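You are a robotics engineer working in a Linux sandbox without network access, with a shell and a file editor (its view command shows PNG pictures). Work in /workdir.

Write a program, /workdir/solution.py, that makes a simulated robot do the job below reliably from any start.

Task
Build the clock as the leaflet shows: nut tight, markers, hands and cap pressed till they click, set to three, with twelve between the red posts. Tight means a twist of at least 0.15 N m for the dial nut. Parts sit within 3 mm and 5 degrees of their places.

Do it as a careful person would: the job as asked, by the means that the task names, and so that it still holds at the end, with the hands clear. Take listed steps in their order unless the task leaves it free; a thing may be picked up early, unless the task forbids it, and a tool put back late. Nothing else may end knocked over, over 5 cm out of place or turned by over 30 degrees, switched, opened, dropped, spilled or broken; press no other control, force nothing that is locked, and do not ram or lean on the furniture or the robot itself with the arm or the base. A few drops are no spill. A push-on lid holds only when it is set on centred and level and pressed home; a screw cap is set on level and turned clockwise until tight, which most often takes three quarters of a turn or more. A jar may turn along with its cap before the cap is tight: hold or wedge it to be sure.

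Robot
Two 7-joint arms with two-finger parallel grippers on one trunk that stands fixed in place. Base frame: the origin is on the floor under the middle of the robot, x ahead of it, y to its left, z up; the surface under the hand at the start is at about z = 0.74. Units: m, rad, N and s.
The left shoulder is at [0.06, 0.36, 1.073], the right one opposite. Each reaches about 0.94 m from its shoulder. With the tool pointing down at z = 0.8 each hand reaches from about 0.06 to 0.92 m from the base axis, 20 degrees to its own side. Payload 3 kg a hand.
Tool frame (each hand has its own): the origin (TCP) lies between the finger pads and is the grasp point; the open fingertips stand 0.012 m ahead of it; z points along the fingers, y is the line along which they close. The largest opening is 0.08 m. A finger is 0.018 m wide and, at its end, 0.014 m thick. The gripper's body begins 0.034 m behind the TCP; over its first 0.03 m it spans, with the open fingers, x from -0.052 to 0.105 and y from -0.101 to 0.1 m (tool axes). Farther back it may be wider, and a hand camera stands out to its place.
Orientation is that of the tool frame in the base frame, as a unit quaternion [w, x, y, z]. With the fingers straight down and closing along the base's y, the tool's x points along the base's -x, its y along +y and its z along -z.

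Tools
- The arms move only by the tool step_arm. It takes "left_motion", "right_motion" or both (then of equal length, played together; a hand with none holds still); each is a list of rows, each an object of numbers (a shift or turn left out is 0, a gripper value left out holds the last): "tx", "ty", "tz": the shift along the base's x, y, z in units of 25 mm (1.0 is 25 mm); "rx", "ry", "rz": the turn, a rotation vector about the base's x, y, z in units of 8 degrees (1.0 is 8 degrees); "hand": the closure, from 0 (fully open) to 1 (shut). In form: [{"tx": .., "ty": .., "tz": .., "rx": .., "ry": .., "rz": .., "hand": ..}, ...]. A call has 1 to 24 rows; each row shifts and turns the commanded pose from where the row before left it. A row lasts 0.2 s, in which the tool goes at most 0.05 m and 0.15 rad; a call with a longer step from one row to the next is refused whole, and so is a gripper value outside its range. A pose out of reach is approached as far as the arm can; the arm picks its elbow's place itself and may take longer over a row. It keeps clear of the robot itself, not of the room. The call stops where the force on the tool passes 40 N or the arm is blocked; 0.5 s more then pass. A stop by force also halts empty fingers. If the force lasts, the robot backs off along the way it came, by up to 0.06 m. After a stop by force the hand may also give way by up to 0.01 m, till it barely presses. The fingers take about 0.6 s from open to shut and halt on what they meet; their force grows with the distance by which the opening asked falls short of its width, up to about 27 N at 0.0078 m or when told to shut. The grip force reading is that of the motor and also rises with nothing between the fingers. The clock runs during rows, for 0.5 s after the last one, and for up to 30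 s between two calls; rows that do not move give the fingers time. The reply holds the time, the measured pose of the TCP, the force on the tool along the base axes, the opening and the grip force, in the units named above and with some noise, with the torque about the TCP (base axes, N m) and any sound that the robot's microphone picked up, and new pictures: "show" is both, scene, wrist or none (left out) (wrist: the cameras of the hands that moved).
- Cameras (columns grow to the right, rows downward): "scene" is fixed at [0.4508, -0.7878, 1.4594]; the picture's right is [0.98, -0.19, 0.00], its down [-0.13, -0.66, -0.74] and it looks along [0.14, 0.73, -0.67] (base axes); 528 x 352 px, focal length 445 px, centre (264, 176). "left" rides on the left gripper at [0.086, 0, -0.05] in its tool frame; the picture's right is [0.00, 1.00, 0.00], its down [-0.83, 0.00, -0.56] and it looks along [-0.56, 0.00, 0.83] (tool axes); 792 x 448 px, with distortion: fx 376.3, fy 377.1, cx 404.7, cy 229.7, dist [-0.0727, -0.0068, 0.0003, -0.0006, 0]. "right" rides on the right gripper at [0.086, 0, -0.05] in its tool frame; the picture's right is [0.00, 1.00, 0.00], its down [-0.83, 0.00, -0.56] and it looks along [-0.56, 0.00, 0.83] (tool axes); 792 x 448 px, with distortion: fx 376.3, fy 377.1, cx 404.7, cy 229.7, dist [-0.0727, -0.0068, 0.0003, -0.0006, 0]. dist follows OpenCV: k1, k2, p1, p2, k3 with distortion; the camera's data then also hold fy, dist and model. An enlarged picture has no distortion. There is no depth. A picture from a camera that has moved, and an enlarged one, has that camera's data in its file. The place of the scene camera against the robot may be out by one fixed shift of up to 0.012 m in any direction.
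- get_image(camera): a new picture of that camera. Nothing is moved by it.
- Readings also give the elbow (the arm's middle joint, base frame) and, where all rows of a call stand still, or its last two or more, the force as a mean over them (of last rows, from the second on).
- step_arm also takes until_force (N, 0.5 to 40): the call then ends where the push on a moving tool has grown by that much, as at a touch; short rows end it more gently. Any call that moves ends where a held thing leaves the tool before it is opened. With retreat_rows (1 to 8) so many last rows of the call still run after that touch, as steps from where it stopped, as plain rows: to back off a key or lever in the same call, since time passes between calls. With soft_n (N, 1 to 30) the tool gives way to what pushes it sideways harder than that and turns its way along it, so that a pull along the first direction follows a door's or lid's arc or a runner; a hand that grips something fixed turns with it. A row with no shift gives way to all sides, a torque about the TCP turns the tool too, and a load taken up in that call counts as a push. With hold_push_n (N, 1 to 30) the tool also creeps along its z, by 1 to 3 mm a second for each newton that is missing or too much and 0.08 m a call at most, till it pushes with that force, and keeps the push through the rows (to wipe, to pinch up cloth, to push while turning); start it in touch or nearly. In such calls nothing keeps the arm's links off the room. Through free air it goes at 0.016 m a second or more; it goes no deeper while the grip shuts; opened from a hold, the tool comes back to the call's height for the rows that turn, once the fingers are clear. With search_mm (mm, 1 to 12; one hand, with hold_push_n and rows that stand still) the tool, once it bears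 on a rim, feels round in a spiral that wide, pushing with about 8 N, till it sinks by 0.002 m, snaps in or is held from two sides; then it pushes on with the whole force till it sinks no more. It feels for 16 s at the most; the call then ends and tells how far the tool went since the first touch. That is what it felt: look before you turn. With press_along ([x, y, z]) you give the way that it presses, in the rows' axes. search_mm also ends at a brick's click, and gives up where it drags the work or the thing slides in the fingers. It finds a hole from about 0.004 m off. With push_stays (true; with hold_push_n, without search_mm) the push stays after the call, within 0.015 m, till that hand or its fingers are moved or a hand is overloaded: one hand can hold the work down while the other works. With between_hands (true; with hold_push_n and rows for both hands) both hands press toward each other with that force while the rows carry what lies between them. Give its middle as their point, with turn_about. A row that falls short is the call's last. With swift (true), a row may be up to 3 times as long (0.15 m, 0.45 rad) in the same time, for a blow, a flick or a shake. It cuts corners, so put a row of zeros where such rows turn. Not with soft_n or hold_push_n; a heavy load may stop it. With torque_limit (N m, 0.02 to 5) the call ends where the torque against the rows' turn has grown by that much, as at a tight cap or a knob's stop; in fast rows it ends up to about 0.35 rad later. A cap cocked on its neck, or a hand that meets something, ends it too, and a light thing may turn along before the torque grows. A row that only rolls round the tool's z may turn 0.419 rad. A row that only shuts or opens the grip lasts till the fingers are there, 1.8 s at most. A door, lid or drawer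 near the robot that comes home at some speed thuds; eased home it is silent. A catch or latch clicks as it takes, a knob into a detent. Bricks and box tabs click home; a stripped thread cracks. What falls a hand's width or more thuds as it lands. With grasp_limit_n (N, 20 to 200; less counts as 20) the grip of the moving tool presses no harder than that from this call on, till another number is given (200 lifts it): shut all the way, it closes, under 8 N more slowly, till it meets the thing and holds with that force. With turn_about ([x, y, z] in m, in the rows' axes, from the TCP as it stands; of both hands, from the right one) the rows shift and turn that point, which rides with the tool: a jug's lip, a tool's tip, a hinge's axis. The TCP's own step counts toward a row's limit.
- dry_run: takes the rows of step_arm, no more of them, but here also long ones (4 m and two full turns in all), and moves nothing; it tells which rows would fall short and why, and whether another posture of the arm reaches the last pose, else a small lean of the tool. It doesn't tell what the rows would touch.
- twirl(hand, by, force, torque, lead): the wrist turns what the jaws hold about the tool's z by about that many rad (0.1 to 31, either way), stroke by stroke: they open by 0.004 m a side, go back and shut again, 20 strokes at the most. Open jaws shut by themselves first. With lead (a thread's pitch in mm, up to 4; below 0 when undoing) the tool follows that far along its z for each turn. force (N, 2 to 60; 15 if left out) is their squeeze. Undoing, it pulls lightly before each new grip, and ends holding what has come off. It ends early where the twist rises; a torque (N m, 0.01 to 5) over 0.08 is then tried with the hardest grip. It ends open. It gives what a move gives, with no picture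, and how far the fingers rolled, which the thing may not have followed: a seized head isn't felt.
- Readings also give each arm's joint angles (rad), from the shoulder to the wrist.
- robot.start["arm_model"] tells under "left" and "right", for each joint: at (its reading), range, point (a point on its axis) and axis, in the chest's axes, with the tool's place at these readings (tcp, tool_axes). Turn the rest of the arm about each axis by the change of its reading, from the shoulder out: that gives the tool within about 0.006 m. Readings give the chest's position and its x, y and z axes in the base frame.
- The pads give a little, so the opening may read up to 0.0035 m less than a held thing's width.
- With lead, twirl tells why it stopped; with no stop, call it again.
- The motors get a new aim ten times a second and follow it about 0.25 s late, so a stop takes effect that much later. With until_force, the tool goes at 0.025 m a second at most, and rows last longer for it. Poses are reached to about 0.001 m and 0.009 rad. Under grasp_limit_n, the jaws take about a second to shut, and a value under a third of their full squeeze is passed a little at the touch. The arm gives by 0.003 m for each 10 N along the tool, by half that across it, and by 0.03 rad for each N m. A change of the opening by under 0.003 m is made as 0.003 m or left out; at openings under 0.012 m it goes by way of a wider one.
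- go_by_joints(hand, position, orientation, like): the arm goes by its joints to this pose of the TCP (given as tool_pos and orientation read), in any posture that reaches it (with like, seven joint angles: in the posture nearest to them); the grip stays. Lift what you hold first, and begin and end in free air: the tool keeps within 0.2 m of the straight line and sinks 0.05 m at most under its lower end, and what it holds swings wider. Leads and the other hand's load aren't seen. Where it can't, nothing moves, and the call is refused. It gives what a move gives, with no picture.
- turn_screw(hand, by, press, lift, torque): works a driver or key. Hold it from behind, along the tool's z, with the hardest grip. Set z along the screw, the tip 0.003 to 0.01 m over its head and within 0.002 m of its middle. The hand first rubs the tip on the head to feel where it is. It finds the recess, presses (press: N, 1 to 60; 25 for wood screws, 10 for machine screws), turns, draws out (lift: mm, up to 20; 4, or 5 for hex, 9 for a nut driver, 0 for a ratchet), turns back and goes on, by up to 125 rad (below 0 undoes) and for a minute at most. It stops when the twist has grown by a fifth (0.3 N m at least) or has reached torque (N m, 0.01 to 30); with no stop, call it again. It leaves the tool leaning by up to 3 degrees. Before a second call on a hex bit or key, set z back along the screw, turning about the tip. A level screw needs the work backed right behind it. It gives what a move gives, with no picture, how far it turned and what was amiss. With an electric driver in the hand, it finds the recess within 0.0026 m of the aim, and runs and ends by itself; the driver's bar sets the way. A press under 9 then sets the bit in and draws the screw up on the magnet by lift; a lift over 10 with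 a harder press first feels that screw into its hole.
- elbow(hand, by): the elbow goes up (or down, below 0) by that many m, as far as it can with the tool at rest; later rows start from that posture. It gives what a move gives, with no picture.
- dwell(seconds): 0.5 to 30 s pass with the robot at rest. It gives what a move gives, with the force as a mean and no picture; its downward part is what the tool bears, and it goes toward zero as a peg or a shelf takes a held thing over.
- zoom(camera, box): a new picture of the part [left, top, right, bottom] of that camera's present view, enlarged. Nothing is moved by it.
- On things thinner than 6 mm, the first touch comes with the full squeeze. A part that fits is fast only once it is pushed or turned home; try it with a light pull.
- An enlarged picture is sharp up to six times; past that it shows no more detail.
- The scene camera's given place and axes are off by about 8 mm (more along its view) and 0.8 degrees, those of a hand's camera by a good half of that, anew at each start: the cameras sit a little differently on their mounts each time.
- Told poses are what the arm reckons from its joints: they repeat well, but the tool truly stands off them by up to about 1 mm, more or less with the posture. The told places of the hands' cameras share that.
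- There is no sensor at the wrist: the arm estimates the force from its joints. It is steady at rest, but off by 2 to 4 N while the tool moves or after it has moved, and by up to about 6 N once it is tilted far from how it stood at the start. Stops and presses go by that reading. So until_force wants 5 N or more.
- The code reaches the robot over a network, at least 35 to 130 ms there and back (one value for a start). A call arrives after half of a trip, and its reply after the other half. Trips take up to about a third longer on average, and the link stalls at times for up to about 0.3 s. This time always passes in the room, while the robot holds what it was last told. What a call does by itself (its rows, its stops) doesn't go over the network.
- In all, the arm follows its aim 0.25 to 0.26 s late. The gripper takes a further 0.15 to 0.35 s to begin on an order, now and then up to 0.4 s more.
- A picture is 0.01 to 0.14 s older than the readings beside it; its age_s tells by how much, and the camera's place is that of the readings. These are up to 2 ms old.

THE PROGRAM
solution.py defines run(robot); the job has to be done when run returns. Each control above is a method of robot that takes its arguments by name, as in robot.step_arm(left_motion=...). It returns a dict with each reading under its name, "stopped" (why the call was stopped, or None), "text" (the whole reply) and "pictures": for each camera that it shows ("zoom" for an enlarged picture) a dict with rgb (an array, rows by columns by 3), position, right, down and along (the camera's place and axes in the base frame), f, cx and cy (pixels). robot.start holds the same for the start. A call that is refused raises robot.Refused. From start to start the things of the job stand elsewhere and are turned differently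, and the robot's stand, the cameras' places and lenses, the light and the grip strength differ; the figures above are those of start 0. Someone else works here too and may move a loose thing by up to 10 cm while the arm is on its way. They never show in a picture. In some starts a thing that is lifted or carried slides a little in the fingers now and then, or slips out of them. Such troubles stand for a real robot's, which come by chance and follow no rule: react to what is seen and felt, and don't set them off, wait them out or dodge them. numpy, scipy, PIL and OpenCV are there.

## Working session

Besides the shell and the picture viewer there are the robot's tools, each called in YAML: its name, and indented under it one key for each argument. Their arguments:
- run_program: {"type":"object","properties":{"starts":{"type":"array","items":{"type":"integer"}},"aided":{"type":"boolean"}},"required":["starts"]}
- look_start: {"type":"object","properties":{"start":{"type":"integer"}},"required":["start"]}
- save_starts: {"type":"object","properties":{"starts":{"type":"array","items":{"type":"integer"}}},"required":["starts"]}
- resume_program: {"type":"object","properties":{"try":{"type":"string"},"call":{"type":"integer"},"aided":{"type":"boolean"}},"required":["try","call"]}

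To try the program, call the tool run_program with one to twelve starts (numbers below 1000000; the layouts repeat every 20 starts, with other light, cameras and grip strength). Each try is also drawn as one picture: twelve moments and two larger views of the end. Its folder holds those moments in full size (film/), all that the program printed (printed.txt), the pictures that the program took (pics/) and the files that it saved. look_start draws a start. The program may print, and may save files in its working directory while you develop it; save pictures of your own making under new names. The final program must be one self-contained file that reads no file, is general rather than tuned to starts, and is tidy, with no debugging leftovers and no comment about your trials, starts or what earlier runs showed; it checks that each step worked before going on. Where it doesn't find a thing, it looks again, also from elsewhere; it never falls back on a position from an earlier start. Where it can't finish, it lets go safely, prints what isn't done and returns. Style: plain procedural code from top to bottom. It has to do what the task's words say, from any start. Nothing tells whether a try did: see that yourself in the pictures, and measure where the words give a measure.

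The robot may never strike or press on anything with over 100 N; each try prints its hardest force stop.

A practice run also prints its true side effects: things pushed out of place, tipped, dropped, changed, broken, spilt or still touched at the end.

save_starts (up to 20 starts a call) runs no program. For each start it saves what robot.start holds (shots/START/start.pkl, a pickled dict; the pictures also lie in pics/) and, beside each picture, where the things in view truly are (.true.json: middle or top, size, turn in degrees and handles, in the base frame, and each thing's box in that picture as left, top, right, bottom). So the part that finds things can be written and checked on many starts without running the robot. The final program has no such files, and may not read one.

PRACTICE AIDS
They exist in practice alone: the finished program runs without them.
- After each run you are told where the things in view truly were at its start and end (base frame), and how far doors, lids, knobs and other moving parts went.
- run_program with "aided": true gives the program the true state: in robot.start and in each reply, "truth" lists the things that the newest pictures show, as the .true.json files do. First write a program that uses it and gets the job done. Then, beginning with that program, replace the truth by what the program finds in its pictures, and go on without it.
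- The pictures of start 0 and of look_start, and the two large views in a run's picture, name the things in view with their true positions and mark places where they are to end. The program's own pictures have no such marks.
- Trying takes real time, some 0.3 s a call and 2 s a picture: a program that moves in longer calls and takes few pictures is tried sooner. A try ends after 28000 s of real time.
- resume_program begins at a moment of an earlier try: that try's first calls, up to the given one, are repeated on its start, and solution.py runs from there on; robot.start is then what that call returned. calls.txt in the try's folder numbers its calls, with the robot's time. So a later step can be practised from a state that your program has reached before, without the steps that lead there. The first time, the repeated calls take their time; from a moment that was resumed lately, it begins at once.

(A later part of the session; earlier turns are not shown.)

```bash
cd /workdir && ls dev && wc -l dev/p[0-9]*.py && cat dev/p1_base.py
```

```text
ba.py
build.sh
collect.py
data.py
ed.py
geo.py
hook.py
l.sh
lib0.py
m.py
mont.py
p1_base.py
p2_vision.py
p3_find.py
p4_handle.py
p5_movement.py
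p6_parts.py
p6b_mount.py
p7_panel.py
p9_run.py
s.sh
t1.py
t2.py
t3.py
t4.py
t5.py
t6.py
t7.py
t8.py
t9.py
th.py
util.py
  381 dev/p1_base.py
  296 dev/p2_vision.py
  200 dev/p3_find.py
  180 dev/p4_handle.py
  136 dev/p5_movement.py
  280 dev/p6_parts.py
  289 dev/p6b_mount.py
  176 dev/p7_panel.py
   45 dev/p9_run.py
 1983 total
"""Builds the poured clock: movement, rubber washer, panel, brass washer, nut, markers, hands, cap."""
from functools import partial
from types import SimpleNamespace

import cv2
import numpy as np
from scipy.ndimage import gaussian_filter1d, maximum_filter
from scipy.optimize import least_squares
from scipy.spatial.transform import Rotation

MM = 0.001
DEG = np.pi / 180
UP = np.array([0.0, 0.0, 1.0])
HANDS = ("left", "right")

# The robot. A tool pose is (x, y, z, yaw, lean about x, lean about y); yaw 0 has the camera toward the robot.
SIDE = {"left": 1, "right": -1}
TOOL_DOWN = np.diag([-1.0, 1.0, -1.0])
FULL_OPENING = 80 * MM
FINGERTIP = 12 * MM
TABLE_Z = 0.74

# The kit. Heights are above the table unless a name says otherwise.
BOARD = 9 * MM
CASE_HALF, CASE_HEIGHT = 27.5 * MM, 16.5 * MM
SHAFT = ((4 * MM, 36.8 * MM), (2.35 * MM, 46 * MM), (1.35 * MM, 60 * MM))  # radius, top above the case's foot
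HANGER = (46.5 * MM, 8.5 * MM, 2 * MM)  # reach from the shaft, half width, height above the case's foot
POCKET_FLOOR, POCKET_TOP, SEAT, GUIDE_TOP = 34.5 * MM, 39.6 * MM, 54 * MM, 63.5 * MM
POST = (74.2 * MM, 101 * MM)
PANEL_HALF, PANEL_THICKNESS, PANEL_ON_BLOCK = 90 * MM, 6 * MM, 55 * MM
HOLE_CIRCLE = 73 * MM
NUT_PITCH, NUT_TWIST = 1 * MM, 0.24  # the twist in N m, with a margin over the 0.15 asked for
HOLE_RADIUS = {"large marker": 3.85 * MM, "small marker": 2.62 * MM, "shaft": 4.5 * MM}
SEATS = {"rubber washer": CASE_HEIGHT, "brass washer": 26.3 * MM, "dial nut": 28.3 * MM,  # above the case's foot
         "hour hand": 39.6 * MM, "minute hand": 48.2 * MM, "cap": 56.2 * MM}


def round_part(radius, height, top, grip, tint, bore=0.0, bevel=0.0, pin=(0, 0), blade=()):
    """Sizes in millimetres. top is the height of its top where it is laid out, grip how far the fingertips reach below that."""
    return SimpleNamespace(radius=radius * MM, height=height * MM, top=top * MM, grip=grip * MM, tint=tint,
                           bore=bore * MM, bevel=bevel * MM, pin_radius=pin[0] * MM, pin=pin[1] * MM,
                           blade=np.array(blade) * MM)


PARTS = {
    "rubber washer": round_part(13, 4, 20, 4.5, "dark", bore=4.4),
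    "brass washer": round_part(11, 2, 18, 3.2, "gold", bore=4.4),
    "dial nut": round_part(11.4, 9, 18, 7.8, "grey", bore=4.3, bevel=0.75),
    "large marker": round_part(8, 9, 28, 7.8, "gold", bevel=0.8, pin=(3.7, 5)),
    "small marker": round_part(6, 9, 28, 7.8, "dark", bevel=0.8, pin=(2.45, 5)),
    "hour hand": round_part(7, 8, 17, 6.8, "gold", bore=2.6, blade=((12, 3.8), (33, 6.5), (46, 0.3))),
    "minute hand": round_part(7, 8, 17, 6.8, "gold", bore=1.6, blade=((12, 3), (48, 4.5), (66, 0.3))),
    "cap": round_part(6, 9, 18, 7.5, "red"),
}

W = SimpleNamespace()  # the robot and what is known so far


class Trouble(Exception):
    """A step did not go as planned."""


# ---------------------------------------------------------------- frames

def frame(position=(0, 0, 0), rotation=np.eye(3)):
    result = np.eye(4)
    result[:3, :3], result[:3, 3] = rotation, position
    return result


def turn(vector):
    return Rotation.from_rotvec(vector).as_matrix()


def turn_vector(rotation):
    return Rotation.from_matrix(rotation).as_rotvec()


def upright(position, yaw=0.0):
    return frame(position, turn(yaw * UP))


def nudge(x):
    """The frame for three shifts and a rotation vector."""
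    return frame(x[:3], turn(x[3:6]))


def place(pose, points):
    return np.asarray(points, float) @ pose[:3, :3].T + pose[:3, 3]


def inverse(pose):
    return np.linalg.inv(pose)


def heading(angle):
    return np.stack([np.cos(angle), np.sin(angle), np.zeros_like(angle)], -1)


def bearing(vector):
    return np.arctan2(vector[1], vector[0])


def lean_of(pose):
    return np.arccos(np.clip(pose[2, 2], -1, 1))


def tipped(pose, vector, pivot):
    """A pose turned by a rotation vector about one of its own points."""
    point = place(pose, pivot)
    return frame(point, turn(vector)) @ frame(-point) @ pose


def wrap(angle, period=2 * np.pi):
    return (angle + period / 2) % period - period / 2


def unit(vectors):
    return vectors / np.linalg.norm(vectors, axis=-1, keepdims=True)


def apart(a, b):
    """Level distance between two points."""
    return float(np.hypot(a[0] - b[0], a[1] - b[1]))


def tool_frame(pose):
    return frame(pose[:3], turn([pose[4], pose[5], 0]) @ turn(pose[3] * UP) @ TOOL_DOWN)


def tool_pose(tool, near_yaw):
    """The inverse of tool_frame, with the yaw that lies nearest to near_yaw."""
    axis = np.cross(UP, -tool[:3, 2])
    lean = axis / np.sinc(np.arccos(np.clip(-tool[2, 2], -1, 1)) / np.pi)
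    yaw = bearing((turn(-lean) @ tool[:3, :3] @ TOOL_DOWN)[:, 0])
    return np.r_[tool[:3, 3], near_yaw + wrap(yaw - near_yaw), lean[:2]]


def pose_at(position, yaw=0.0, pitch=0.0):
    """A tool pose; a pitch above zero makes the camera look more steeply down."""
    return np.r_[position, yaw, pitch * heading(yaw + np.pi / 2)[:2]]


def raised(pose, by):
    return pose + np.r_[0, 0, by, 0, 0, 0]


# ---------------------------------------------------------------- moving

def listen(reply):
    W.clicks += any(word in line for line in reply["text"].splitlines() if line.startswith("heard")
                    for word in ("snap", "click"))
    return reply


def note(reply):
    """Keeps a reply, and notices in it when a held thing is gone."""
    before, W.reply, W.settled = W.reply, listen(reply), False
    if W.held is not None:
        hand, name = W.held.hand, W.held.name
        if opening(hand) < W.held.opening - W.held.give or "left the tool" in (reply["stopped"] or ""):
            W.held, W.lost = None, (before[hand + "_tool_pos"] + reading(hand, "tool_pos")) / 2
            raise Trouble(f"the {name} slipped out of the fingers")
    return reply


def reading(hand, name):
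    return np.array(W.reply[f"{hand}_{name}"])


def tool_now(hand):
    w, x, y, z = reading(hand, "orientation")
    return frame(reading(hand, "tool_pos"), Rotation.from_quat([x, y, z, w]).as_matrix())


def pose_now(hand):
    return tool_pose(tool_now(hand), W.aim[hand][3])


def opening(hand):
    return float(reading(hand, "grip_width"))


def row(shift=np.zeros(3), spin=np.zeros(3)):
    values = np.r_[np.asarray(shift) / (25 * MM), np.asarray(spin) / (8 * DEG)]
    return dict(zip(("tx", "ty", "tz", "rx", "ry", "rz"), map(float, values)))


def play(paths, **options):
    """Runs the hands through lists of tool poses, one row each. Returns why it was stopped, or None."""
    count = len(next(iter(paths.values())))
    for first in range(0, count, 24):
        motions = {}
        for hand, path in paths.items():
            tools = [tool_frame(pose) for pose in [W.aim[hand], *path[first:first + 24]]]
            motions[hand + "_motion"] = [row(b[:3, 3] - a[:3, 3], turn_vector(b[:3, :3] @ a[:3, :3].T))
                                         for a, b in zip(tools, tools[1:])]
        stopped = note(W.robot.step_arm(**motions, **options))["stopped"]
        for hand, path in paths.items():
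            done = path[first:first + 24]
            W.aim[hand] = np.array(done[len(done) // 2 if stopped else -1])
            if stopped:
                W.aim[hand] = pose_now(hand)
        if stopped:
            return stopped
    return None


def lines(goals, speed):
    """Straight paths from the present aims to the goals, all with the same number of rows."""
    steps = 1
    for hand, goal in goals.items():
        change = goal - W.aim[hand]
        steps = max(steps, np.linalg.norm(change[:3]) / (0.2 * speed),
                    (abs(change[3]) + np.linalg.norm(change[4:])) / 0.14)
    return {hand: list(np.linspace(W.aim[hand], goal, int(np.ceil(steps)) + 1)[1:]) for hand, goal in goals.items()}


def move_hands(goals, speed=0.2):
    """A move through free air. The arm lands up to half a millimetre off its aim, so the aim is averaged."""
    stopped = play(lines(goals, speed))
    if stopped:
        raise Trouble(f"a move was stopped: {stopped}")
    for hand, goal in goals.items():
        error = pose_now(hand) - goal
        if np.linalg.norm(error[:3]) > 6 * MM:
            W.aim[hand] = goal + error
            raise Trouble(f"the {hand} hand fell short of its goal")
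        W.aim[hand] = goal + 0.3 * error


def move(hand, goal, speed=0.2):
    move_hands({hand: goal}, speed)


def lift(hand, by, speed=0.1):
    """Straight up from a touch or a press, after which the aim is no longer known."""
    play(lines({hand: raised(W.aim[hand], by)}, speed))
    W.aim[hand] = pose_now(hand)


def set_jaws(hand, width, **options):
    closure = float(np.clip(1 - width / FULL_OPENING, 0, 1))
    note(W.robot.step_arm(**{hand + "_motion": [{"hand": closure}]}, **options))


def rest(seconds=0.5):
    note(W.robot.dwell(seconds=seconds))
    W.settled = True


def shoulder(hand):
    return np.array([0.06, 0.36 * SIDE[hand], 1.073])


def azimuth(hand, pose):
    return bearing(pose[:3] - shoulder(hand))


def follow_wrist(hand):
    """Takes up the tool's pose after the arm has gone its own way."""
    W.aim[hand][3] = SIDE[hand] * reading(hand, "joint angles")[6] + azimuth(hand, W.aim[hand])
    W.aim[hand] = pose_now(hand)


def spare_reach(hand, pose):
    """How much farther the arm could stretch at this tool pose."""
    axis = tool_frame(pose)[:3, 2]
    offset = pose[:3] - 0.207 * axis - shoulder(hand)
    along = offset @ axis
    return 0.719 - np.hypot(along, np.linalg.norm(offset - along * axis) - 0.088)


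def spare_roll(hand, pose):
    """How far the last wrist joint stays from its stops at this tool pose."""
    roll = SIDE[hand] * (pose[3] - azimuth(hand, pose))
    return min(119 * DEG - roll, roll + 209 * DEG)


# ---------------------------------------------------------------- cameras

def told_camera(picture):
    axes = np.array([picture["right"], picture["down"], picture["along"]]).T
    return frame(picture["position"], Rotation.from_matrix(axes).as_matrix())


def project(view, points):
    seen = (np.asarray(points) - view.camera[:3, 3]) @ view.camera[:3, :3]
    return seen[..., :2] / np.maximum(seen[..., 2:], 1e-3) * view.f + view.centre


def on_level(view, pixels, z):
    """Where the rays through these pixels meet the height z."""
    slopes = (np.asarray(pixels) - view.centre) / view.f
    rays = np.concatenate([slopes, np.ones_like(slopes[..., :1])], -1) @ view.camera[:3, :3].T
    return view.camera[:3, 3] + rays * (z - view.camera[2, 3]) / rays[..., 2:]


def hide(view, corners):
    """Marks the part of a view that a convex body with these corners covers."""
    hull = cv2.convexHull(np.clip(project(view, corners), -2e4, 2e4).astype(np.int32))
    cv2.fillConvexPoly(view.clear, hull, 0)


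def make_view(hand, picture, rgb, f, centre, clear):
    """A picture with its calibrated camera, the tool's frame at that moment and the fingers masked."""
    tool = frame(reading(hand, "tool_pos"), (told_camera(picture) @ inverse(W.told_mount[hand]))[:3, :3])
    view = SimpleNamespace(hand=hand, shade=np.log(rgb.astype(np.float32) + 16), clear=clear, fields={},
                           f=f, centre=np.array(centre), tool=tool, camera=tool @ W.mount[hand])
    half, margin = opening(hand) / 2, W.mount_doubt[hand]
    for side in (-1, 1):
        for sections in (((0.012, 0, 0.014), (-0.006, 0, 0.014)), ((-0.006, 0.005, 0.014), (-0.03, 0.013, 0.03))):
            hide(view, place(tool, [(x * (0.0095 + margin), side * (half + y), z + margin) for x in (-1, 1)
                                    for z, inner, outer in sections for y in (inner - margin, outer + margin)]))
    return view


def enlarge(hand, box):
    if not W.settled:
        rest()
    return listen(W.robot.zoom(camera=hand, box=[float(edge) for edge in box]))["pictures"]["zoom"]


def close_view(hand, points, margin):
    """An enlarged picture that holds these points with a margin around them."""
    lens = W.lens[hand]
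    seen = place(inverse(tool_now(hand) @ W.mount[hand]), np.atleast_2d(points))
    slopes = seen[:, :2] / seen[:, 2:]
    square = (slopes ** 2).sum(1, keepdims=True).clip(0, 2)
    pixels = slopes * (1 + lens.k1 * square + lens.k2 * square ** 2) * lens.f + lens.centre
    spread = margin * lens.f / seen[:, 2:] * np.sqrt(1 + square)
    low, high = (pixels - spread).min(0), (pixels + spread).max(0)
    size = lens.size * np.clip(((high - low) / lens.size).max(), 1 / 6, 1)
    corner = np.clip((low + high - size) / 2, 0, lens.size - size)
    picture = enlarge(hand, np.r_[corner, corner + size])
    rgb = picture["rgb"]
    centre = (picture["cx"] - 0.5, picture["cy"] - 0.5)
    return make_view(hand, picture, rgb, picture["f"], centre, np.ones(rgb.shape[:2], np.uint8))


def wide_view(hand):
    """The camera's whole field at twice its resolution, blended from four enlarged pictures."""
    lens = W.lens[hand]
    f, size, centre = 2 * lens.f, tuple(int(n) for n in 2.1 * lens.size), 2.1 * lens.centre
    total, weights = np.zeros((size[1], size[0], 3), np.float32), np.zeros(size[::-1], np.float32)
    for corner in np.array([(0, 0), (0.46, 0), (0, 0.46), (0.46, 0.46)]):
        picture = enlarge(hand, np.r_[corner * lens.size, (corner + 0.54) * lens.size])
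        scale = f / picture["f"]
        warp = np.c_[scale * np.eye(2), centre - scale * np.array([picture["cx"] - 0.5, picture["cy"] - 0.5])]
        inside = np.pad(np.ones(np.array(picture["rgb"].shape[:2]) - 4, np.uint8), 2)
        weight = cv2.warpAffine(cv2.distanceTransform(inside, cv2.DIST_L1, 3), warp, size)
        tile = cv2.warpAffine(picture["rgb"], warp, size).astype(np.float32)
        shared = (weight > 1) & (weights > 1)
        if shared.any():
            tile *= (total[shared] / weights[shared, None]).sum(0) / tile[shared].sum(0)
        total += tile * weight[..., None]
        weights += weight
    rgb = total / np.maximum(weights, 1e-6)[..., None]
    return make_view(hand, picture, rgb, f, centre, (weights > 1).astype(np.uint8))


def viewpoint(hand, target, distance, yaw=0.0, pitch=0.0):
    """The tool pose that has the target in the middle of the hand's picture."""
    pose = pose_at(np.zeros(3), yaw, pitch)
    pose[:3] = target - place(tool_frame(pose) @ W.mount[hand], [0, 0, distance])
    return pose


def begin(robot):
    W.robot, W.reply, W.settled, W.clicks, W.table, W.dragged = robot, robot.start, False, 0, TABLE_Z, 0.0
    W.cradle = W.movement = W.panel = W.held = W.lost = None
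    W.views, W.failed_grips, W.homes, W.filled, W.panel_seated = [], [], {}, set(), False
    W.aim, W.lens, W.told_mount, W.mount, W.mount_doubt = {}, {}, {}, {}, {}
    for hand in HANDS:
        picture = robot.start["pictures"][hand]
        W.aim[hand] = tool_pose(tool_now(hand), 0.0)
        W.lens[hand] = SimpleNamespace(f=picture["f"], centre=np.array([picture["cx"], picture["cy"]]),
                                       k1=picture["dist"][0], k2=picture["dist"][1],
                                       size=np.array(picture["rgb"].shape[1::-1], float))
        W.told_mount[hand] = inverse(tool_now(hand)) @ told_camera(picture)
        W.mount[hand], W.mount_doubt[hand] = W.told_mount[hand], 8 * MM
```

```bash
cd /workdir && cat dev/p2_vision.py
```

```text
# ---------------------------------------------------------------- outlines
# An outline is a function of the eye's place in a thing's frame. It gives rows of points on the
# thing's visible edges, each followed by the edge's direction.

def ring(radius, z, count=48, centre=(0, 0)):
    angles = (np.arange(count) + 0.5) * 2 * np.pi / count
    return np.c_[radius * heading(angles) + [centre[0], centre[1], z], heading(angles + np.pi / 2)]


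def segment(a, b, count=8):
    a, b = np.array(a, float), np.array(b, float)
    return np.c_[np.linspace(a, b, count + 2)[1:-1], np.tile(unit(b - a), (count, 1))]


def carried(pose, edges):
    return np.c_[place(pose, edges[:, :3]), edges[:, 3:] @ pose[:3, :3].T]


def facing(edges, eye):
    """Which points of an anticlockwise level edge have their outer side toward the eye."""
    return (np.cross(edges[:, 3:], UP) * (eye - edges[:, :3])).sum(1) > 0


def flanks(radius, low, high, eye, count=6):
    """The two straight edges of an upright cylinder."""
    distance = np.hypot(eye[0], eye[1])
    if distance < 2 * radius or distance * (high - low) < 1.2 * MM * np.linalg.norm(eye):
        return np.zeros((0, 6))
    feet = radius * heading(bearing(eye) + np.array([-1, 1]) * np.arccos(radius / distance))
    return np.vstack([segment(foot + low * UP, foot + high * UP, count) for foot in feet])


def round_outline(part, eye):
    """A disc, ring, marker, cap or hub with the middle of its top at the origin, seen from any side."""
    above, below = eye[2] > 0, eye[2] < -part.height
    foot, rim = ring(part.radius, -part.height), ring(part.radius - 0.2 * part.bevel, -0.4 * part.bevel)
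    edges = [foot[facing(foot, eye) != below]]
    if part.bore and above:
        edges += [ring(part.bore, 0, 32), ring(part.radius - part.bevel, 0)]
    else:
        edges += [flanks(part.radius, -part.height, -part.bevel, eye), rim[facing(rim, eye) != above]]
    if part.bore and below:
        edges += [ring(part.bore, -part.height, 32)]
    if part.pin:
        end = -part.height - part.pin
        tip = ring(part.pin_radius - 0.5 * MM, end, 16)
        pin = np.vstack([flanks(part.pin_radius, end + MM, -part.height, eye, 4), tip[facing(tip, eye) != (eye[2] < end)]])
        crossings = pin[:, :3] + (eye - pin[:, :3]) * ((part.height + pin[:, 2]) / (pin[:, 2] - eye[2]))[:, None]
        edges.append(pin[below | (np.hypot(*crossings[:, :2].T) > part.radius + 0.5 * MM)])
    for a, b in zip(part.blade, part.blade[1:]):
        for side in (-1, 1):
            z = 0.8 * MM - part.height
            edges.append(segment((a[0], side * a[1], z), (b[0], side * b[1], z), 12))
    return np.vstack(edges)


def box_silhouette(half, low, high, eye, count, rounding=0.0):
    """The level edges of a square box that stand against the background."""
    edges = []
    for angle in np.arange(4) * np.pi / 2:
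        slant = np.arctan2(eye @ heading(angle) - half, eye[2] - high)
        x = half - rounding * (1 - np.cos(slant))
        z = (low + rounding if slant > 0 else high - rounding) - rounding * np.sin(slant)
        edges.append(carried(upright((0, 0, 0), angle), segment((x, -0.9 * half, z), (x, 0.9 * half, z), count)))
    return np.vstack(edges)


def shaft_outline(eye, above=0.0):
    """The movement's bush, tube and spindle above a height, with the origin in the middle of the case's foot."""
    edges, low = [], max(above, CASE_HEIGHT)
    for radius, high in SHAFT:
        if high > low + 2 * MM:
            rim = ring(radius, high, 16)
            edges += [flanks(radius, low + 0.5 * MM, high - MM, eye, 10)]
            edges += [rim[facing(rim, eye) != (high == SHAFT[-1][1])]]
            low = high
    if above >= SEATS["cap"]:
        edges.append(ring(PARTS["minute hand"].radius, above, 32))
    return np.vstack(edges)


def case_outline(eye):
    return np.vstack([box_silhouette(CASE_HALF, 0, CASE_HEIGHT, eye, 14, 3.2 * MM), shaft_outline(eye)])


def movement_outline(eye):
    edges = [case_outline(eye)]
    reach, half, z = HANGER
    if eye[0] > -0.6 * eye[2]:
        edges += [segment((reach, -half, z), (reach, half, z))]
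        edges += [segment((reach - 10 * MM, y, z), (reach, y, z), 5) for y in (-half, half)]
    return np.vstack(edges)


def hole_places():
    """The twelve marker holes in the panel's frame."""
    return HOLE_CIRCLE * heading(np.arange(12) * np.pi / 6)


def hole_kind(hour):
    return "small marker" if hour % 3 else "large marker"


def hole_outline(kind, eye):
    return ring(HOLE_RADIUS[kind], 0, 24)


def panel_outline(eye):
    edges = [ring(HOLE_RADIUS[hole_kind(hour)], 0, 12, centre) for hour, centre in enumerate(hole_places())]
    edges.append(ring(HOLE_RADIUS["shaft"], 0, 12))
    edges.append(box_silhouette(PANEL_HALF, -PANEL_THICKNESS, 0, eye, 20))
    return np.vstack(edges)


def dial_outline(eye):
    """The panel's edges, its empty holes and the markers in the others."""
    edges = [box_silhouette(PANEL_HALF, -PANEL_THICKNESS, 0, eye, 20)]
    for hour, centre in enumerate(hole_places()):
        part = PARTS[hole_kind(hour)]
        top = centre + part.height * UP
        edges.append(carried(frame(top), round_outline(part, eye - top))[::3] if hour in W.filled
                     else ring(HOLE_RADIUS[hole_kind(hour)], 0, 20, centre))
    return np.vstack(edges)


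def cradle_outline(eye):
    """The tops of the posts' guides and of the pocket's walls; the red posts stand toward +x."""
    edges = []
    for angle in np.arange(4) * np.pi / 2:
        side = []
        for y in (-1, 1):
            side += [segment((x, y * POST[0], GUIDE_TOP), (x, y * 91 * MM, GUIDE_TOP), 6) for x in (93.8 * MM, POST[1])]
            if not W.panel_seated:
                side += [segment((x, y * 12 * MM, POCKET_TOP), (x, y * 28 * MM, POCKET_TOP), 5) for x in (30.4 * MM, 36 * MM)]
                side += [segment((POST[0], y * POST[0], SEAT), (POST[0], y * 88 * MM, SEAT), 4)]
        if W.panel_seated:
            side += [segment(*[(PANEL_HALF, y, SEAT + PANEL_THICKNESS) for y in (-POST[0], POST[0])], 16)]
        edges.append(carried(upright((0, 0, 0), angle), np.vstack(side)))
    return np.vstack(edges)


# ---------------------------------------------------------------- matching outlines to pictures

def lookup(image, pixels, outside=0):
    """An image's values at these pixels, without interpolation."""
    x, y = np.rint(pixels[..., 0]).astype(int), np.rint(pixels[..., 1]).astype(int)
    inside = (x >= 0) & (y >= 0) & (x < image.shape[1]) & (y < image.shape[0])
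    values = image[y.clip(0, image.shape[0] - 1), x.clip(0, image.shape[1] - 1)]
    return np.where(inside.reshape(inside.shape + (1,) * (image.ndim - 2)), values, outside)


def edge_field(shade, clear):
    """At each pixel a complex number: its size tells how surely there is an edge, its angle twice the normal's."""
    smooth = cv2.GaussianBlur(shade, (0, 0), 0.8)
    gx, gy = (cv2.Sobel(smooth, -1, *order) / 8 for order in ((1, 0), (0, 1)))
    field = ((gx * gx - gy * gy).sum(2) + 2j * (gx * gy).sum(2)) / ((gx * gx + gy * gy).sum(2) + 0.004)
    return field * cv2.erode(clear, np.ones((5, 5), np.uint8))


def pixels_per_metre(view, point):
    return view.f / max((point - view.camera[:3, 3]) @ view.camera[:3, 2], 0.02)


def traced(view, outline, pose):
    """An outline's points in the room, their pixels and the edge's normals in the picture."""
    edges = carried(pose, outline(place(inverse(pose), view.camera[:3, 3])))
    pixels = project(view, edges[:, :3])
    along = project(view, edges[:, :3] + 0.1 * MM * edges[:, 3:]) - pixels
    return edges[:, :3], pixels, unit(along[:, ::-1] * [1, -1] + 1e-12)


def search(views, outline, poses, span, step, axes=np.eye(3)[:2]):
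    """Tries each pose on a grid of shifts along two axes. Returns the best pose and its score, at most 1."""
    ticks = np.arange(-span, span + step / 2, step)
    grid = np.stack(np.meshgrid(ticks, ticks), -1).reshape(-1, 2)
    best, best_score = poses[0], -1.0
    for pose in poses:
        scores, seen, count = np.zeros(len(grid)), np.zeros(len(grid)), 0
        for view in views:
            shrink = max(1, int(0.8 * step * pixels_per_metre(view, pose[:3, 3]) + 0.5))
            if shrink not in view.fields:
                height, width = np.array(view.clear.shape) // shrink
                shade = view.shade[:height * shrink, :width * shrink].reshape(height, shrink, width, shrink, 3)
                clear = view.clear[shrink // 2::shrink, shrink // 2::shrink][:height, :width]
                view.fields[shrink] = edge_field(shade.mean((1, 3)), np.ascontiguousarray(clear))
            points, pixels, normals = traced(view, outline, pose)
            rates = np.stack([(project(view, points + MM * axis) - pixels) / MM for axis in axes])
            moved = (pixels + np.tensordot(grid, rates, 1) + 0.5) / shrink - 0.5
            field = lookup(view.fields[shrink], moved)
            scores += (field * (normals[:, 0] - 1j * normals[:, 1]) ** 2).real.sum(1)
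            seen += (field != 0).sum(1)
            count += len(points)
        scores /= np.maximum(seen, 0.5 * count)
        if scores.max() > best_score:
            best, best_score = frame(grid[scores.argmax()] @ axes) @ pose, scores.max()
    return best, best_score


def nearby_edges(view, pixels, normals, reach):
    """For each pixel: how far along its normal the best edge lies, how sure it is, and whether it is in view."""
    blur = max(0.7, reach / 6)
    step = blur / 2
    offsets = np.arange(-np.ceil(reach / step) - 6, np.ceil(reach / step) + 7) * step
    across = pixels[:, None] + offsets[:, None] * normals[:, None]
    profile = 0
    for sideways in np.array([-2, -1, 0, 1, 2]) * max(1, blur / 2):
        spots = (across + sideways * normals[:, None, ::-1] * [1, -1]).astype(np.float32)
        profile += np.exp(cv2.remap(view.shade, spots[..., 0], spots[..., 1], cv2.INTER_LINEAR, None, cv2.BORDER_REPLICATE))
    profile /= profile.mean(1, keepdims=True)
    slope = np.linalg.norm(gaussian_filter1d(profile, 2, axis=1, order=1, mode="nearest"), axis=2) * 6
    before, at, after = slope[:, 4:-6], slope[:, 5:-5], slope[:, 6:-4]
    sure = at ** 2 / (at ** 2 + 0.15 ** 2) * ((at >= before) & (at > after))
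    rows, best = np.arange(len(pixels)), (sure * np.sqrt(at) * np.exp(-(offsets[5:-5] / reach) ** 2)).argmax(1)
    before, at, after = before[rows, best], at[rows, best], after[rows, best]
    found = offsets[5:-5][best] + step * np.clip(0.5 * (after - before) / (2 * at - before - after + 1e-9), -1, 1)
    return found, sure[rows, best], lookup(view.clear, across[:, 4:-4]).all(1)


def doubts(level=0.0, height=0.0, yaw=0.0, lean=0.0, ray=np.zeros(3), axes=np.eye(3)):
    """Rows of a shift and a turn by which a pose may well be off; ray is one more shift."""
    rows = np.diag([level, level, height, lean, lean, yaw]) @ np.kron(np.eye(2), axes.T)
    return np.vstack([rows, np.r_[ray, 0, 0, 0]])


def along_ray(view, point, length):
    return length * unit(point - view.camera[:3, 3])


def fit(views, outline, pose, doubt, reach=MM):
    """Fits an outline to the pictures' edges. Returns the pose and the share of the outline that was seen."""
    fitted, x = pose, np.zeros(len(doubt))
    for narrowing in (1, 1, 0.5, 0.5, 0.3, 0.3):
        rows, misses, sures, count = [], [], [], 0
        for view in views:
            window = max(2.0, narrowing * reach * pixels_per_metre(view, fitted[:3, 3]))
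            points, pixels, normals = traced(view, outline, fitted)
            found, sure, seen = nearby_edges(view, pixels, normals, window)
            shifts = doubt[:, None, :3] + np.cross(doubt[:, None, 3:], points - fitted[:3, 3])
            rates = ((project(view, points + 0.01 * shifts) - pixels) * normals).sum(2).T / 0.01
            tolerance = max(0.7, window / 4)
            rows.append(rates[seen] / tolerance)
            misses.append(found[seen] / tolerance)
            sures.append(sure[seen])
            count += len(points)
        rows, misses, sures = np.vstack(rows), np.concatenate(misses), np.concatenate(sures)
        change = np.zeros(len(doubt))
        for _ in range(6):
            weights = 0.3 * sures / (1 + (misses - rows @ change) ** 2) ** 2
            change = np.linalg.solve(rows.T * weights @ rows + np.eye(len(doubt)), rows.T * weights @ misses - x)
        x += change
        shift, spin = (x @ doubt).reshape(2, 3)
        fitted = frame(pose[:3, 3] + shift, turn(spin) @ pose[:3, :3])
    matched = (sures > 0.3) & (np.abs(misses - rows @ change) < 1.8)
    return fitted, matched.sum() / max(len(matched), 0.5 * count)


def colour(view, points):
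    """The median colour at these points: brightness, red over green and green over blue, as logarithms."""
    pixels = project(view, points)
    shades = lookup(view.shade, pixels)[lookup(view.clear, pixels) > 0]
    if len(shades) == 0:
        return np.full(3, np.nan)
    return np.median(np.c_[shades.mean(1), shades[:, 0] - shades[:, 1], shades[:, 1] - shades[:, 2]], 0)


def plan_view(view, z, step):
    """The picture as seen from above if all lay at the height z: the points, their shades and which are seen."""
    x, y = np.meshgrid(np.arange(0.2, 0.95, step), np.arange(-0.75, 0.6, step), indexing="ij")
    points = np.stack([x, y, np.full_like(x, z)], -1)
    pixels = project(view, points).astype(np.float32)
    clear = lookup(view.clear, pixels).astype(np.uint8)
    rows, columns = (np.flatnonzero(clear.any(axis)) for axis in (1, 0))
    window = np.s_[rows[0]:rows[-1] + 1, columns[0]:columns[-1] + 1]
    shade = cv2.remap(view.shade, pixels[window][..., 0], pixels[window][..., 1], cv2.INTER_LINEAR)
    return points[window], shade, np.ascontiguousarray(clear[window])


def peaks(points, scores, least, spacing):
    """The points at a score map's local maxima above a least score, best first."""
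    found = (scores == maximum_filter(scores, spacing)) & (scores > least)
    return points[found][np.argsort(-scores[found])]


def circles(view, z, radius, least=0.3):
    """The middles of level circles of this radius at the height z."""
    step = 0.7 * MM
    points, shade, clear = plan_view(view, z, step)
    field = edge_field(shade, clear)
    ticks = np.arange(-int(radius / step) - 3, int(radius / step) + 4)
    spots = ticks[None] + 1j * ticks[:, None]
    weights = np.exp(-0.5 * (np.abs(spots) - radius / step) ** 2 / 0.6)
    kernel = weights * np.exp(2j * np.angle(spots)) / weights.sum()
    scores = sum(cv2.filter2D(np.float32(part(field)), -1, np.float32(part(kernel))) for part in (np.real, np.imag))
    return peaks(points, scores, least, 11)
```

```bash
cd /workdir && cat dev/p3_find.py
```

```text
# ---------------------------------------------------------------- finding things

def middle_of(part, pose):
    return place(pose, -part.height / 2 * UP)


def turned(pose, angles):
    return [pose @ upright((0, 0, 0), angle) for angle in angles]


def tinted(tint, red, yellow):
    """Whether colours, given as the logarithms of red over green and green over blue, have this tint."""
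    if tint == "red":
        return (red > 0.55) & (yellow < 0.3)
    return yellow > 0.5 if tint == "gold" else np.maximum(np.abs(red), np.abs(yellow)) < 0.17


def tint_fits(view, name, pose):
    part = PARTS[name]
    depth = 0 if lean_of(pose) < 20 * DEG else part.height / 2
    face = np.vstack([ring(part.bore + share * (part.radius - part.bore), -depth, 16) for share in (0.3, 0.5, 0.7)])
    return tinted(part.tint, *colour(view, place(pose, face[:, :3]))[1:])


def find_patches(view, name, z):
    """The places at the height z where a picture has a patch of a part's tint and size, best first."""
    part = PARTS[name]
    points, shade, clear = plan_view(view, z, MM)
    shade = cv2.GaussianBlur(shade, (0, 0), 1)
    size = part.radius / MM
    alike = tinted(part.tint, shade[..., 0] - shade[..., 1], shade[..., 1] - shade[..., 2]) & (clear > 0)
    if part.tint == "dark":
        alike &= cv2.morphologyEx(shade.mean(2), cv2.MORPH_BLACKHAT, np.ones((4 * int(size) + 1,) * 2, np.uint8)) > 0.25
    alike = np.float32(alike)
    scores = cv2.GaussianBlur(alike, (0, 0), 0.6 * size) - cv2.GaussianBlur(alike, (0, 0), 1.5 * size)
    return peaks(points, scores, 0.28, 2 * int(size) + 1)


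def resting_poses(part, middle):
    """The ways in which a part may lie with its middle at this point."""
    pose, pivot = frame(middle + part.height / 2 * UP), -part.height / 2 * UP
    leans = (15, 30, 45, 60, 75, 90, 105) if part.height > 5 * MM else (12, 24, 36)
    return [pose, tipped(pose, [np.pi, 0, 0], pivot)] + [tipped(pose, lean * DEG * axis, pivot) for lean in leans
                                                          for axis in heading(np.arange(0, 360, 15) * DEG)]


def fit_stray(views, name, rough):
    """A part in any attitude near a point, from two pictures. Returns its pose and the share of its outline that was seen."""
    part = PARTS[name]
    body = SimpleNamespace(**{**vars(part), "blade": ()})
    outline, best, best_seen = partial(round_outline, body), frame(rough), 0.0
    ray = unit(rough - views[0].camera[:3, 3])
    middle = middle_of(part, search(views[:1], outline, resting_poses(part, rough)[::5], 12 * MM, MM)[0])
    axes = [3 * ray, 0.3 * views[0].camera[:3, 0]]
    middle = middle_of(part, search(views[1:], outline, resting_poses(part, middle)[::5], 8 * MM, 0.5 * MM, axes)[0])
    tries = [search(views, outline, [frame(up * UP) @ pose for up in (-1.2 * MM, 0, 1.2 * MM)], 2.4 * MM, 0.6 * MM)
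             for pose in resting_poses(part, middle)]
    for pose, _ in sorted(tries, key=lambda item: -item[1])[:8]:
        pose = fit(views, outline, pose, doubts(MM, MM, lean=8 * DEG, axes=pose[:3, :3]))[0]
        if len(part.blade):
            pose = search(views, partial(round_outline, part), turned(pose, np.arange(0, 360, 2) * DEG), 0, 0.7 * MM)[0]
        doubt = doubts(MM, MM, 3 * DEG * bool(len(part.blade)), 5 * DEG, axes=pose[:3, :3])
        pose, seen = fit(views, partial(round_outline, part), pose, doubt, 0.6 * MM)
        if seen > best_seen:
            best, best_seen = pose, seen
    return best, best_seen


def find_parts(view, name, z=None):
    """The poses of all upright parts of this kind that a picture shows, best first."""
    part, found = PARTS[name], []
    outline = partial(round_outline, part)
    z = W.table + part.top if z is None else z
    for centre in circles(view, z, part.radius - 0.4 * part.bevel)[:60]:
        pose = upright(centre)
        if not tint_fits(view, name, pose):
            continue
        if len(part.blade):
            pose = search([view], outline, turned(pose, np.arange(0, 360, 2) * DEG), 0, 0.7 * MM)[0]
        pose, seen = fit([view], outline, pose, doubts(MM, yaw=3 * DEG * bool(len(part.blade)),
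                                                       ray=along_ray(view, centre, W.mount_doubt[view.hand])))
        if seen > 0.7 and all(apart(pose[:3, 3], other[:3, 3]) > part.radius for _, other in found):
            found.append((seen, pose))
    return [pose for _, pose in sorted(found, key=lambda item: -item[0])]


def find_panel(view, z):
    """The panel by its circle of holes, or None."""
    points, shade, clear = plan_view(view, z, MM)
    light = shade[..., 2]
    depth = cv2.morphologyEx(light, cv2.MORPH_BLACKHAT, np.ones((13, 13), np.uint8)) * clear
    holes = peaks(points, cv2.GaussianBlur(depth, (0, 0), 1.5), 0.5, 13)[:200]
    best, best_seen = None, 0.5
    for centre in holes:
        spokes = (holes - centre)[np.abs(np.linalg.norm(holes - centre, axis=1) - HOLE_CIRCLE) < 5 * MM]
        votes = np.exp(12j * bearing(spokes.T)).sum()
        if abs(votes) > 5:
            poses = turned(upright(centre, np.angle(votes) / 12), np.array([-30, 0, 30]) * DEG)
            pose = search([view], panel_outline, poses, 3 * MM, 1.5 * MM)[0]
            pose, seen = fit([view], panel_outline, pose, doubts(5 * MM, 10 * MM, 3 * DEG), 4 * MM)
            if seen > best_seen:
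                best, best_seen = pose, seen
    return best


def find_cradle(view):
    """The cradle by its red posts, with x toward the side between them, or None."""
    points, shade, clear = plan_view(view, W.table + 45 * MM, MM)
    red = np.float32((shade[..., 0] - shade[..., 1] > 0.6) & (shade[..., 1] - shade[..., 2] < 0.25)) * clear
    posts = peaks(points, cv2.GaussianBlur(red, (0, 0), 9), 0.45, 41)[:6]
    spacing, best, best_seen = POST[0] + POST[1], None, 0.45
    for a in posts:
        for b in posts:
            if abs(apart(a, b) - spacing) < 20 * MM:
                yaw = bearing(b - a) - np.pi / 2
                centre = np.r_[((a + b - spacing * heading(yaw)) / 2)[:2], W.table]
                poses = turned(upright(centre, yaw), np.arange(-5, 6) * DEG)
                pose = search([view], cradle_outline, poses, 14 * MM, MM)[0]
                pose, seen = fit([view], cradle_outline, pose, doubts(2 * MM, 2 * MM, 2 * DEG), 1.5 * MM)
                if seen > best_seen:
                    best, best_seen = pose, seen
    return best


def leaning(pose, angles, count=12):
    """A pose and the same one tipped by each angle to all sides, about the middle of the movement's case."""
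    middle = frame((0, 0, CASE_HEIGHT / 2))
    return [pose] + [pose @ middle @ frame(rotation=turn(angle * axis)) @ inverse(middle)
                     for angle in angles for axis in heading(np.arange(count) * 2 * np.pi / count)]


def find_movements(view):
    """Places where a dark case with a brass shaft over it may stand, best first."""
    points, shade, clear = plan_view(view, W.table + 20 * MM, MM)
    light = shade.mean(2)
    bright = cv2.dilate(cv2.GaussianBlur(light, (0, 0), 5), np.ones((91, 91), np.uint8))
    dark = np.float32((light < bright - 0.55) & (np.abs(shade[..., 0] - shade[..., 2]) < 0.22)) * clear
    scores = cv2.GaussianBlur(dark, (0, 0), 14) - cv2.GaussianBlur(dark, (0, 0), 45)
    found = []
    for centre in peaks(points, scores, 0.22, 51)[:5]:
        poses = turned(upright(np.r_[centre[:2], W.table + BOARD]), np.arange(0, 90, 5) * DEG)
        pose, score = search([view], case_outline, poses, 12 * MM, 2 * MM)
        if score > 0.3:
            found.append((score, pose))
    return [pose for _, pose in sorted(found, key=lambda item: -item[0])]


def fit_movement(views, rough):
    """The movement, level or tipped, with x toward its hanger, and the share of its outline that was seen."""
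    best, best_seen = rough, 0.0
    for lift in (-8 * MM, -2 * MM, 4 * MM):
        poses = leaning(frame(lift * UP) @ rough, np.arange(6, 32, 6) * DEG, 16)
        pose = search(views, case_outline, poses, 12 * MM, 2 * MM)[0]
        pose = search(views, case_outline, turned(pose, np.arange(0, 90, 3) * DEG), 4 * MM, 2 * MM)[0]
        pose = fit(views, case_outline, pose, doubts(3 * MM, 3 * MM, 5 * DEG, 5 * DEG), 5 * MM)[0]
        pose = search(views, movement_outline, turned(pose, np.arange(4) * np.pi / 2), 0, MM)[0]
        pose, seen = fit(views, movement_outline, pose, doubts(2 * MM, 2 * MM, 3 * DEG, 3 * DEG), 1.5 * MM)
        if seen > best_seen:
            best, best_seen = pose, seen
    return best, best_seen


# ---------------------------------------------------------------- calibrating the hand cameras

def solve_mount(views, outlines, marks, size_known):
    """The camera's true place on the hand, from upright round marks seen at several turns of the wrist.
    Returns the marks' true places and how closely the pictures agree."""
    def group(eye):
        return np.vstack([carried(frame(mark), outline(eye - mark)) for outline, mark in zip(outlines, marks)])

    def moved(x):
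        return marks + np.c_[x[7:].reshape(-1, 2), np.full(len(marks), x[6])]

    def misses(x):
        for view in views:
            view.camera = view.tool @ W.mount[hand] @ nudge(x)
        places = moved(x)
        off = [(project(view, places[index]) - pixel) / pixels_per_metre(view, places[index])
               for view, index, pixel in sightings]
        return np.r_[np.ravel(off), 1e-3 * x, 10 * size_known * (np.sqrt(places.var(0).sum()) - size)] / MM

    hand, size, spread = views[0].hand, np.sqrt(marks.var(0).sum()), np.inf
    for span in (24 * MM, 2 * MM):
        sightings = []
        for view in views:
            shift = search([view], group, [frame()], span, span / 12)[0][:3, 3]
            for index, (outline, mark) in enumerate(zip(outlines, marks)):
                pose = search([view], outline, [frame(mark + shift)], 2 * MM + span / 8, 0.5 * MM)[0]
                pose, seen = fit([view], outline, pose, doubts(2 * MM, ray=along_ray(view, mark, span / 2)))
                if seen > 0.6:
                    sightings.append((view, index, project(view, pose[:3, 3])))
        if len(sightings) < 0.6 * len(views) * len(marks):
            return marks, np.inf
        x = least_squares(misses, np.zeros(7 + 2 * len(marks)), loss="soft_l1", f_scale=0.3, x_scale=MM).x
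        spread = np.percentile(np.abs(misses(x)[:2 * len(sightings)]), 85) * MM
        marks = moved(x)
        W.mount[hand] = W.mount[hand] @ nudge(x)
    return marks, spread
```

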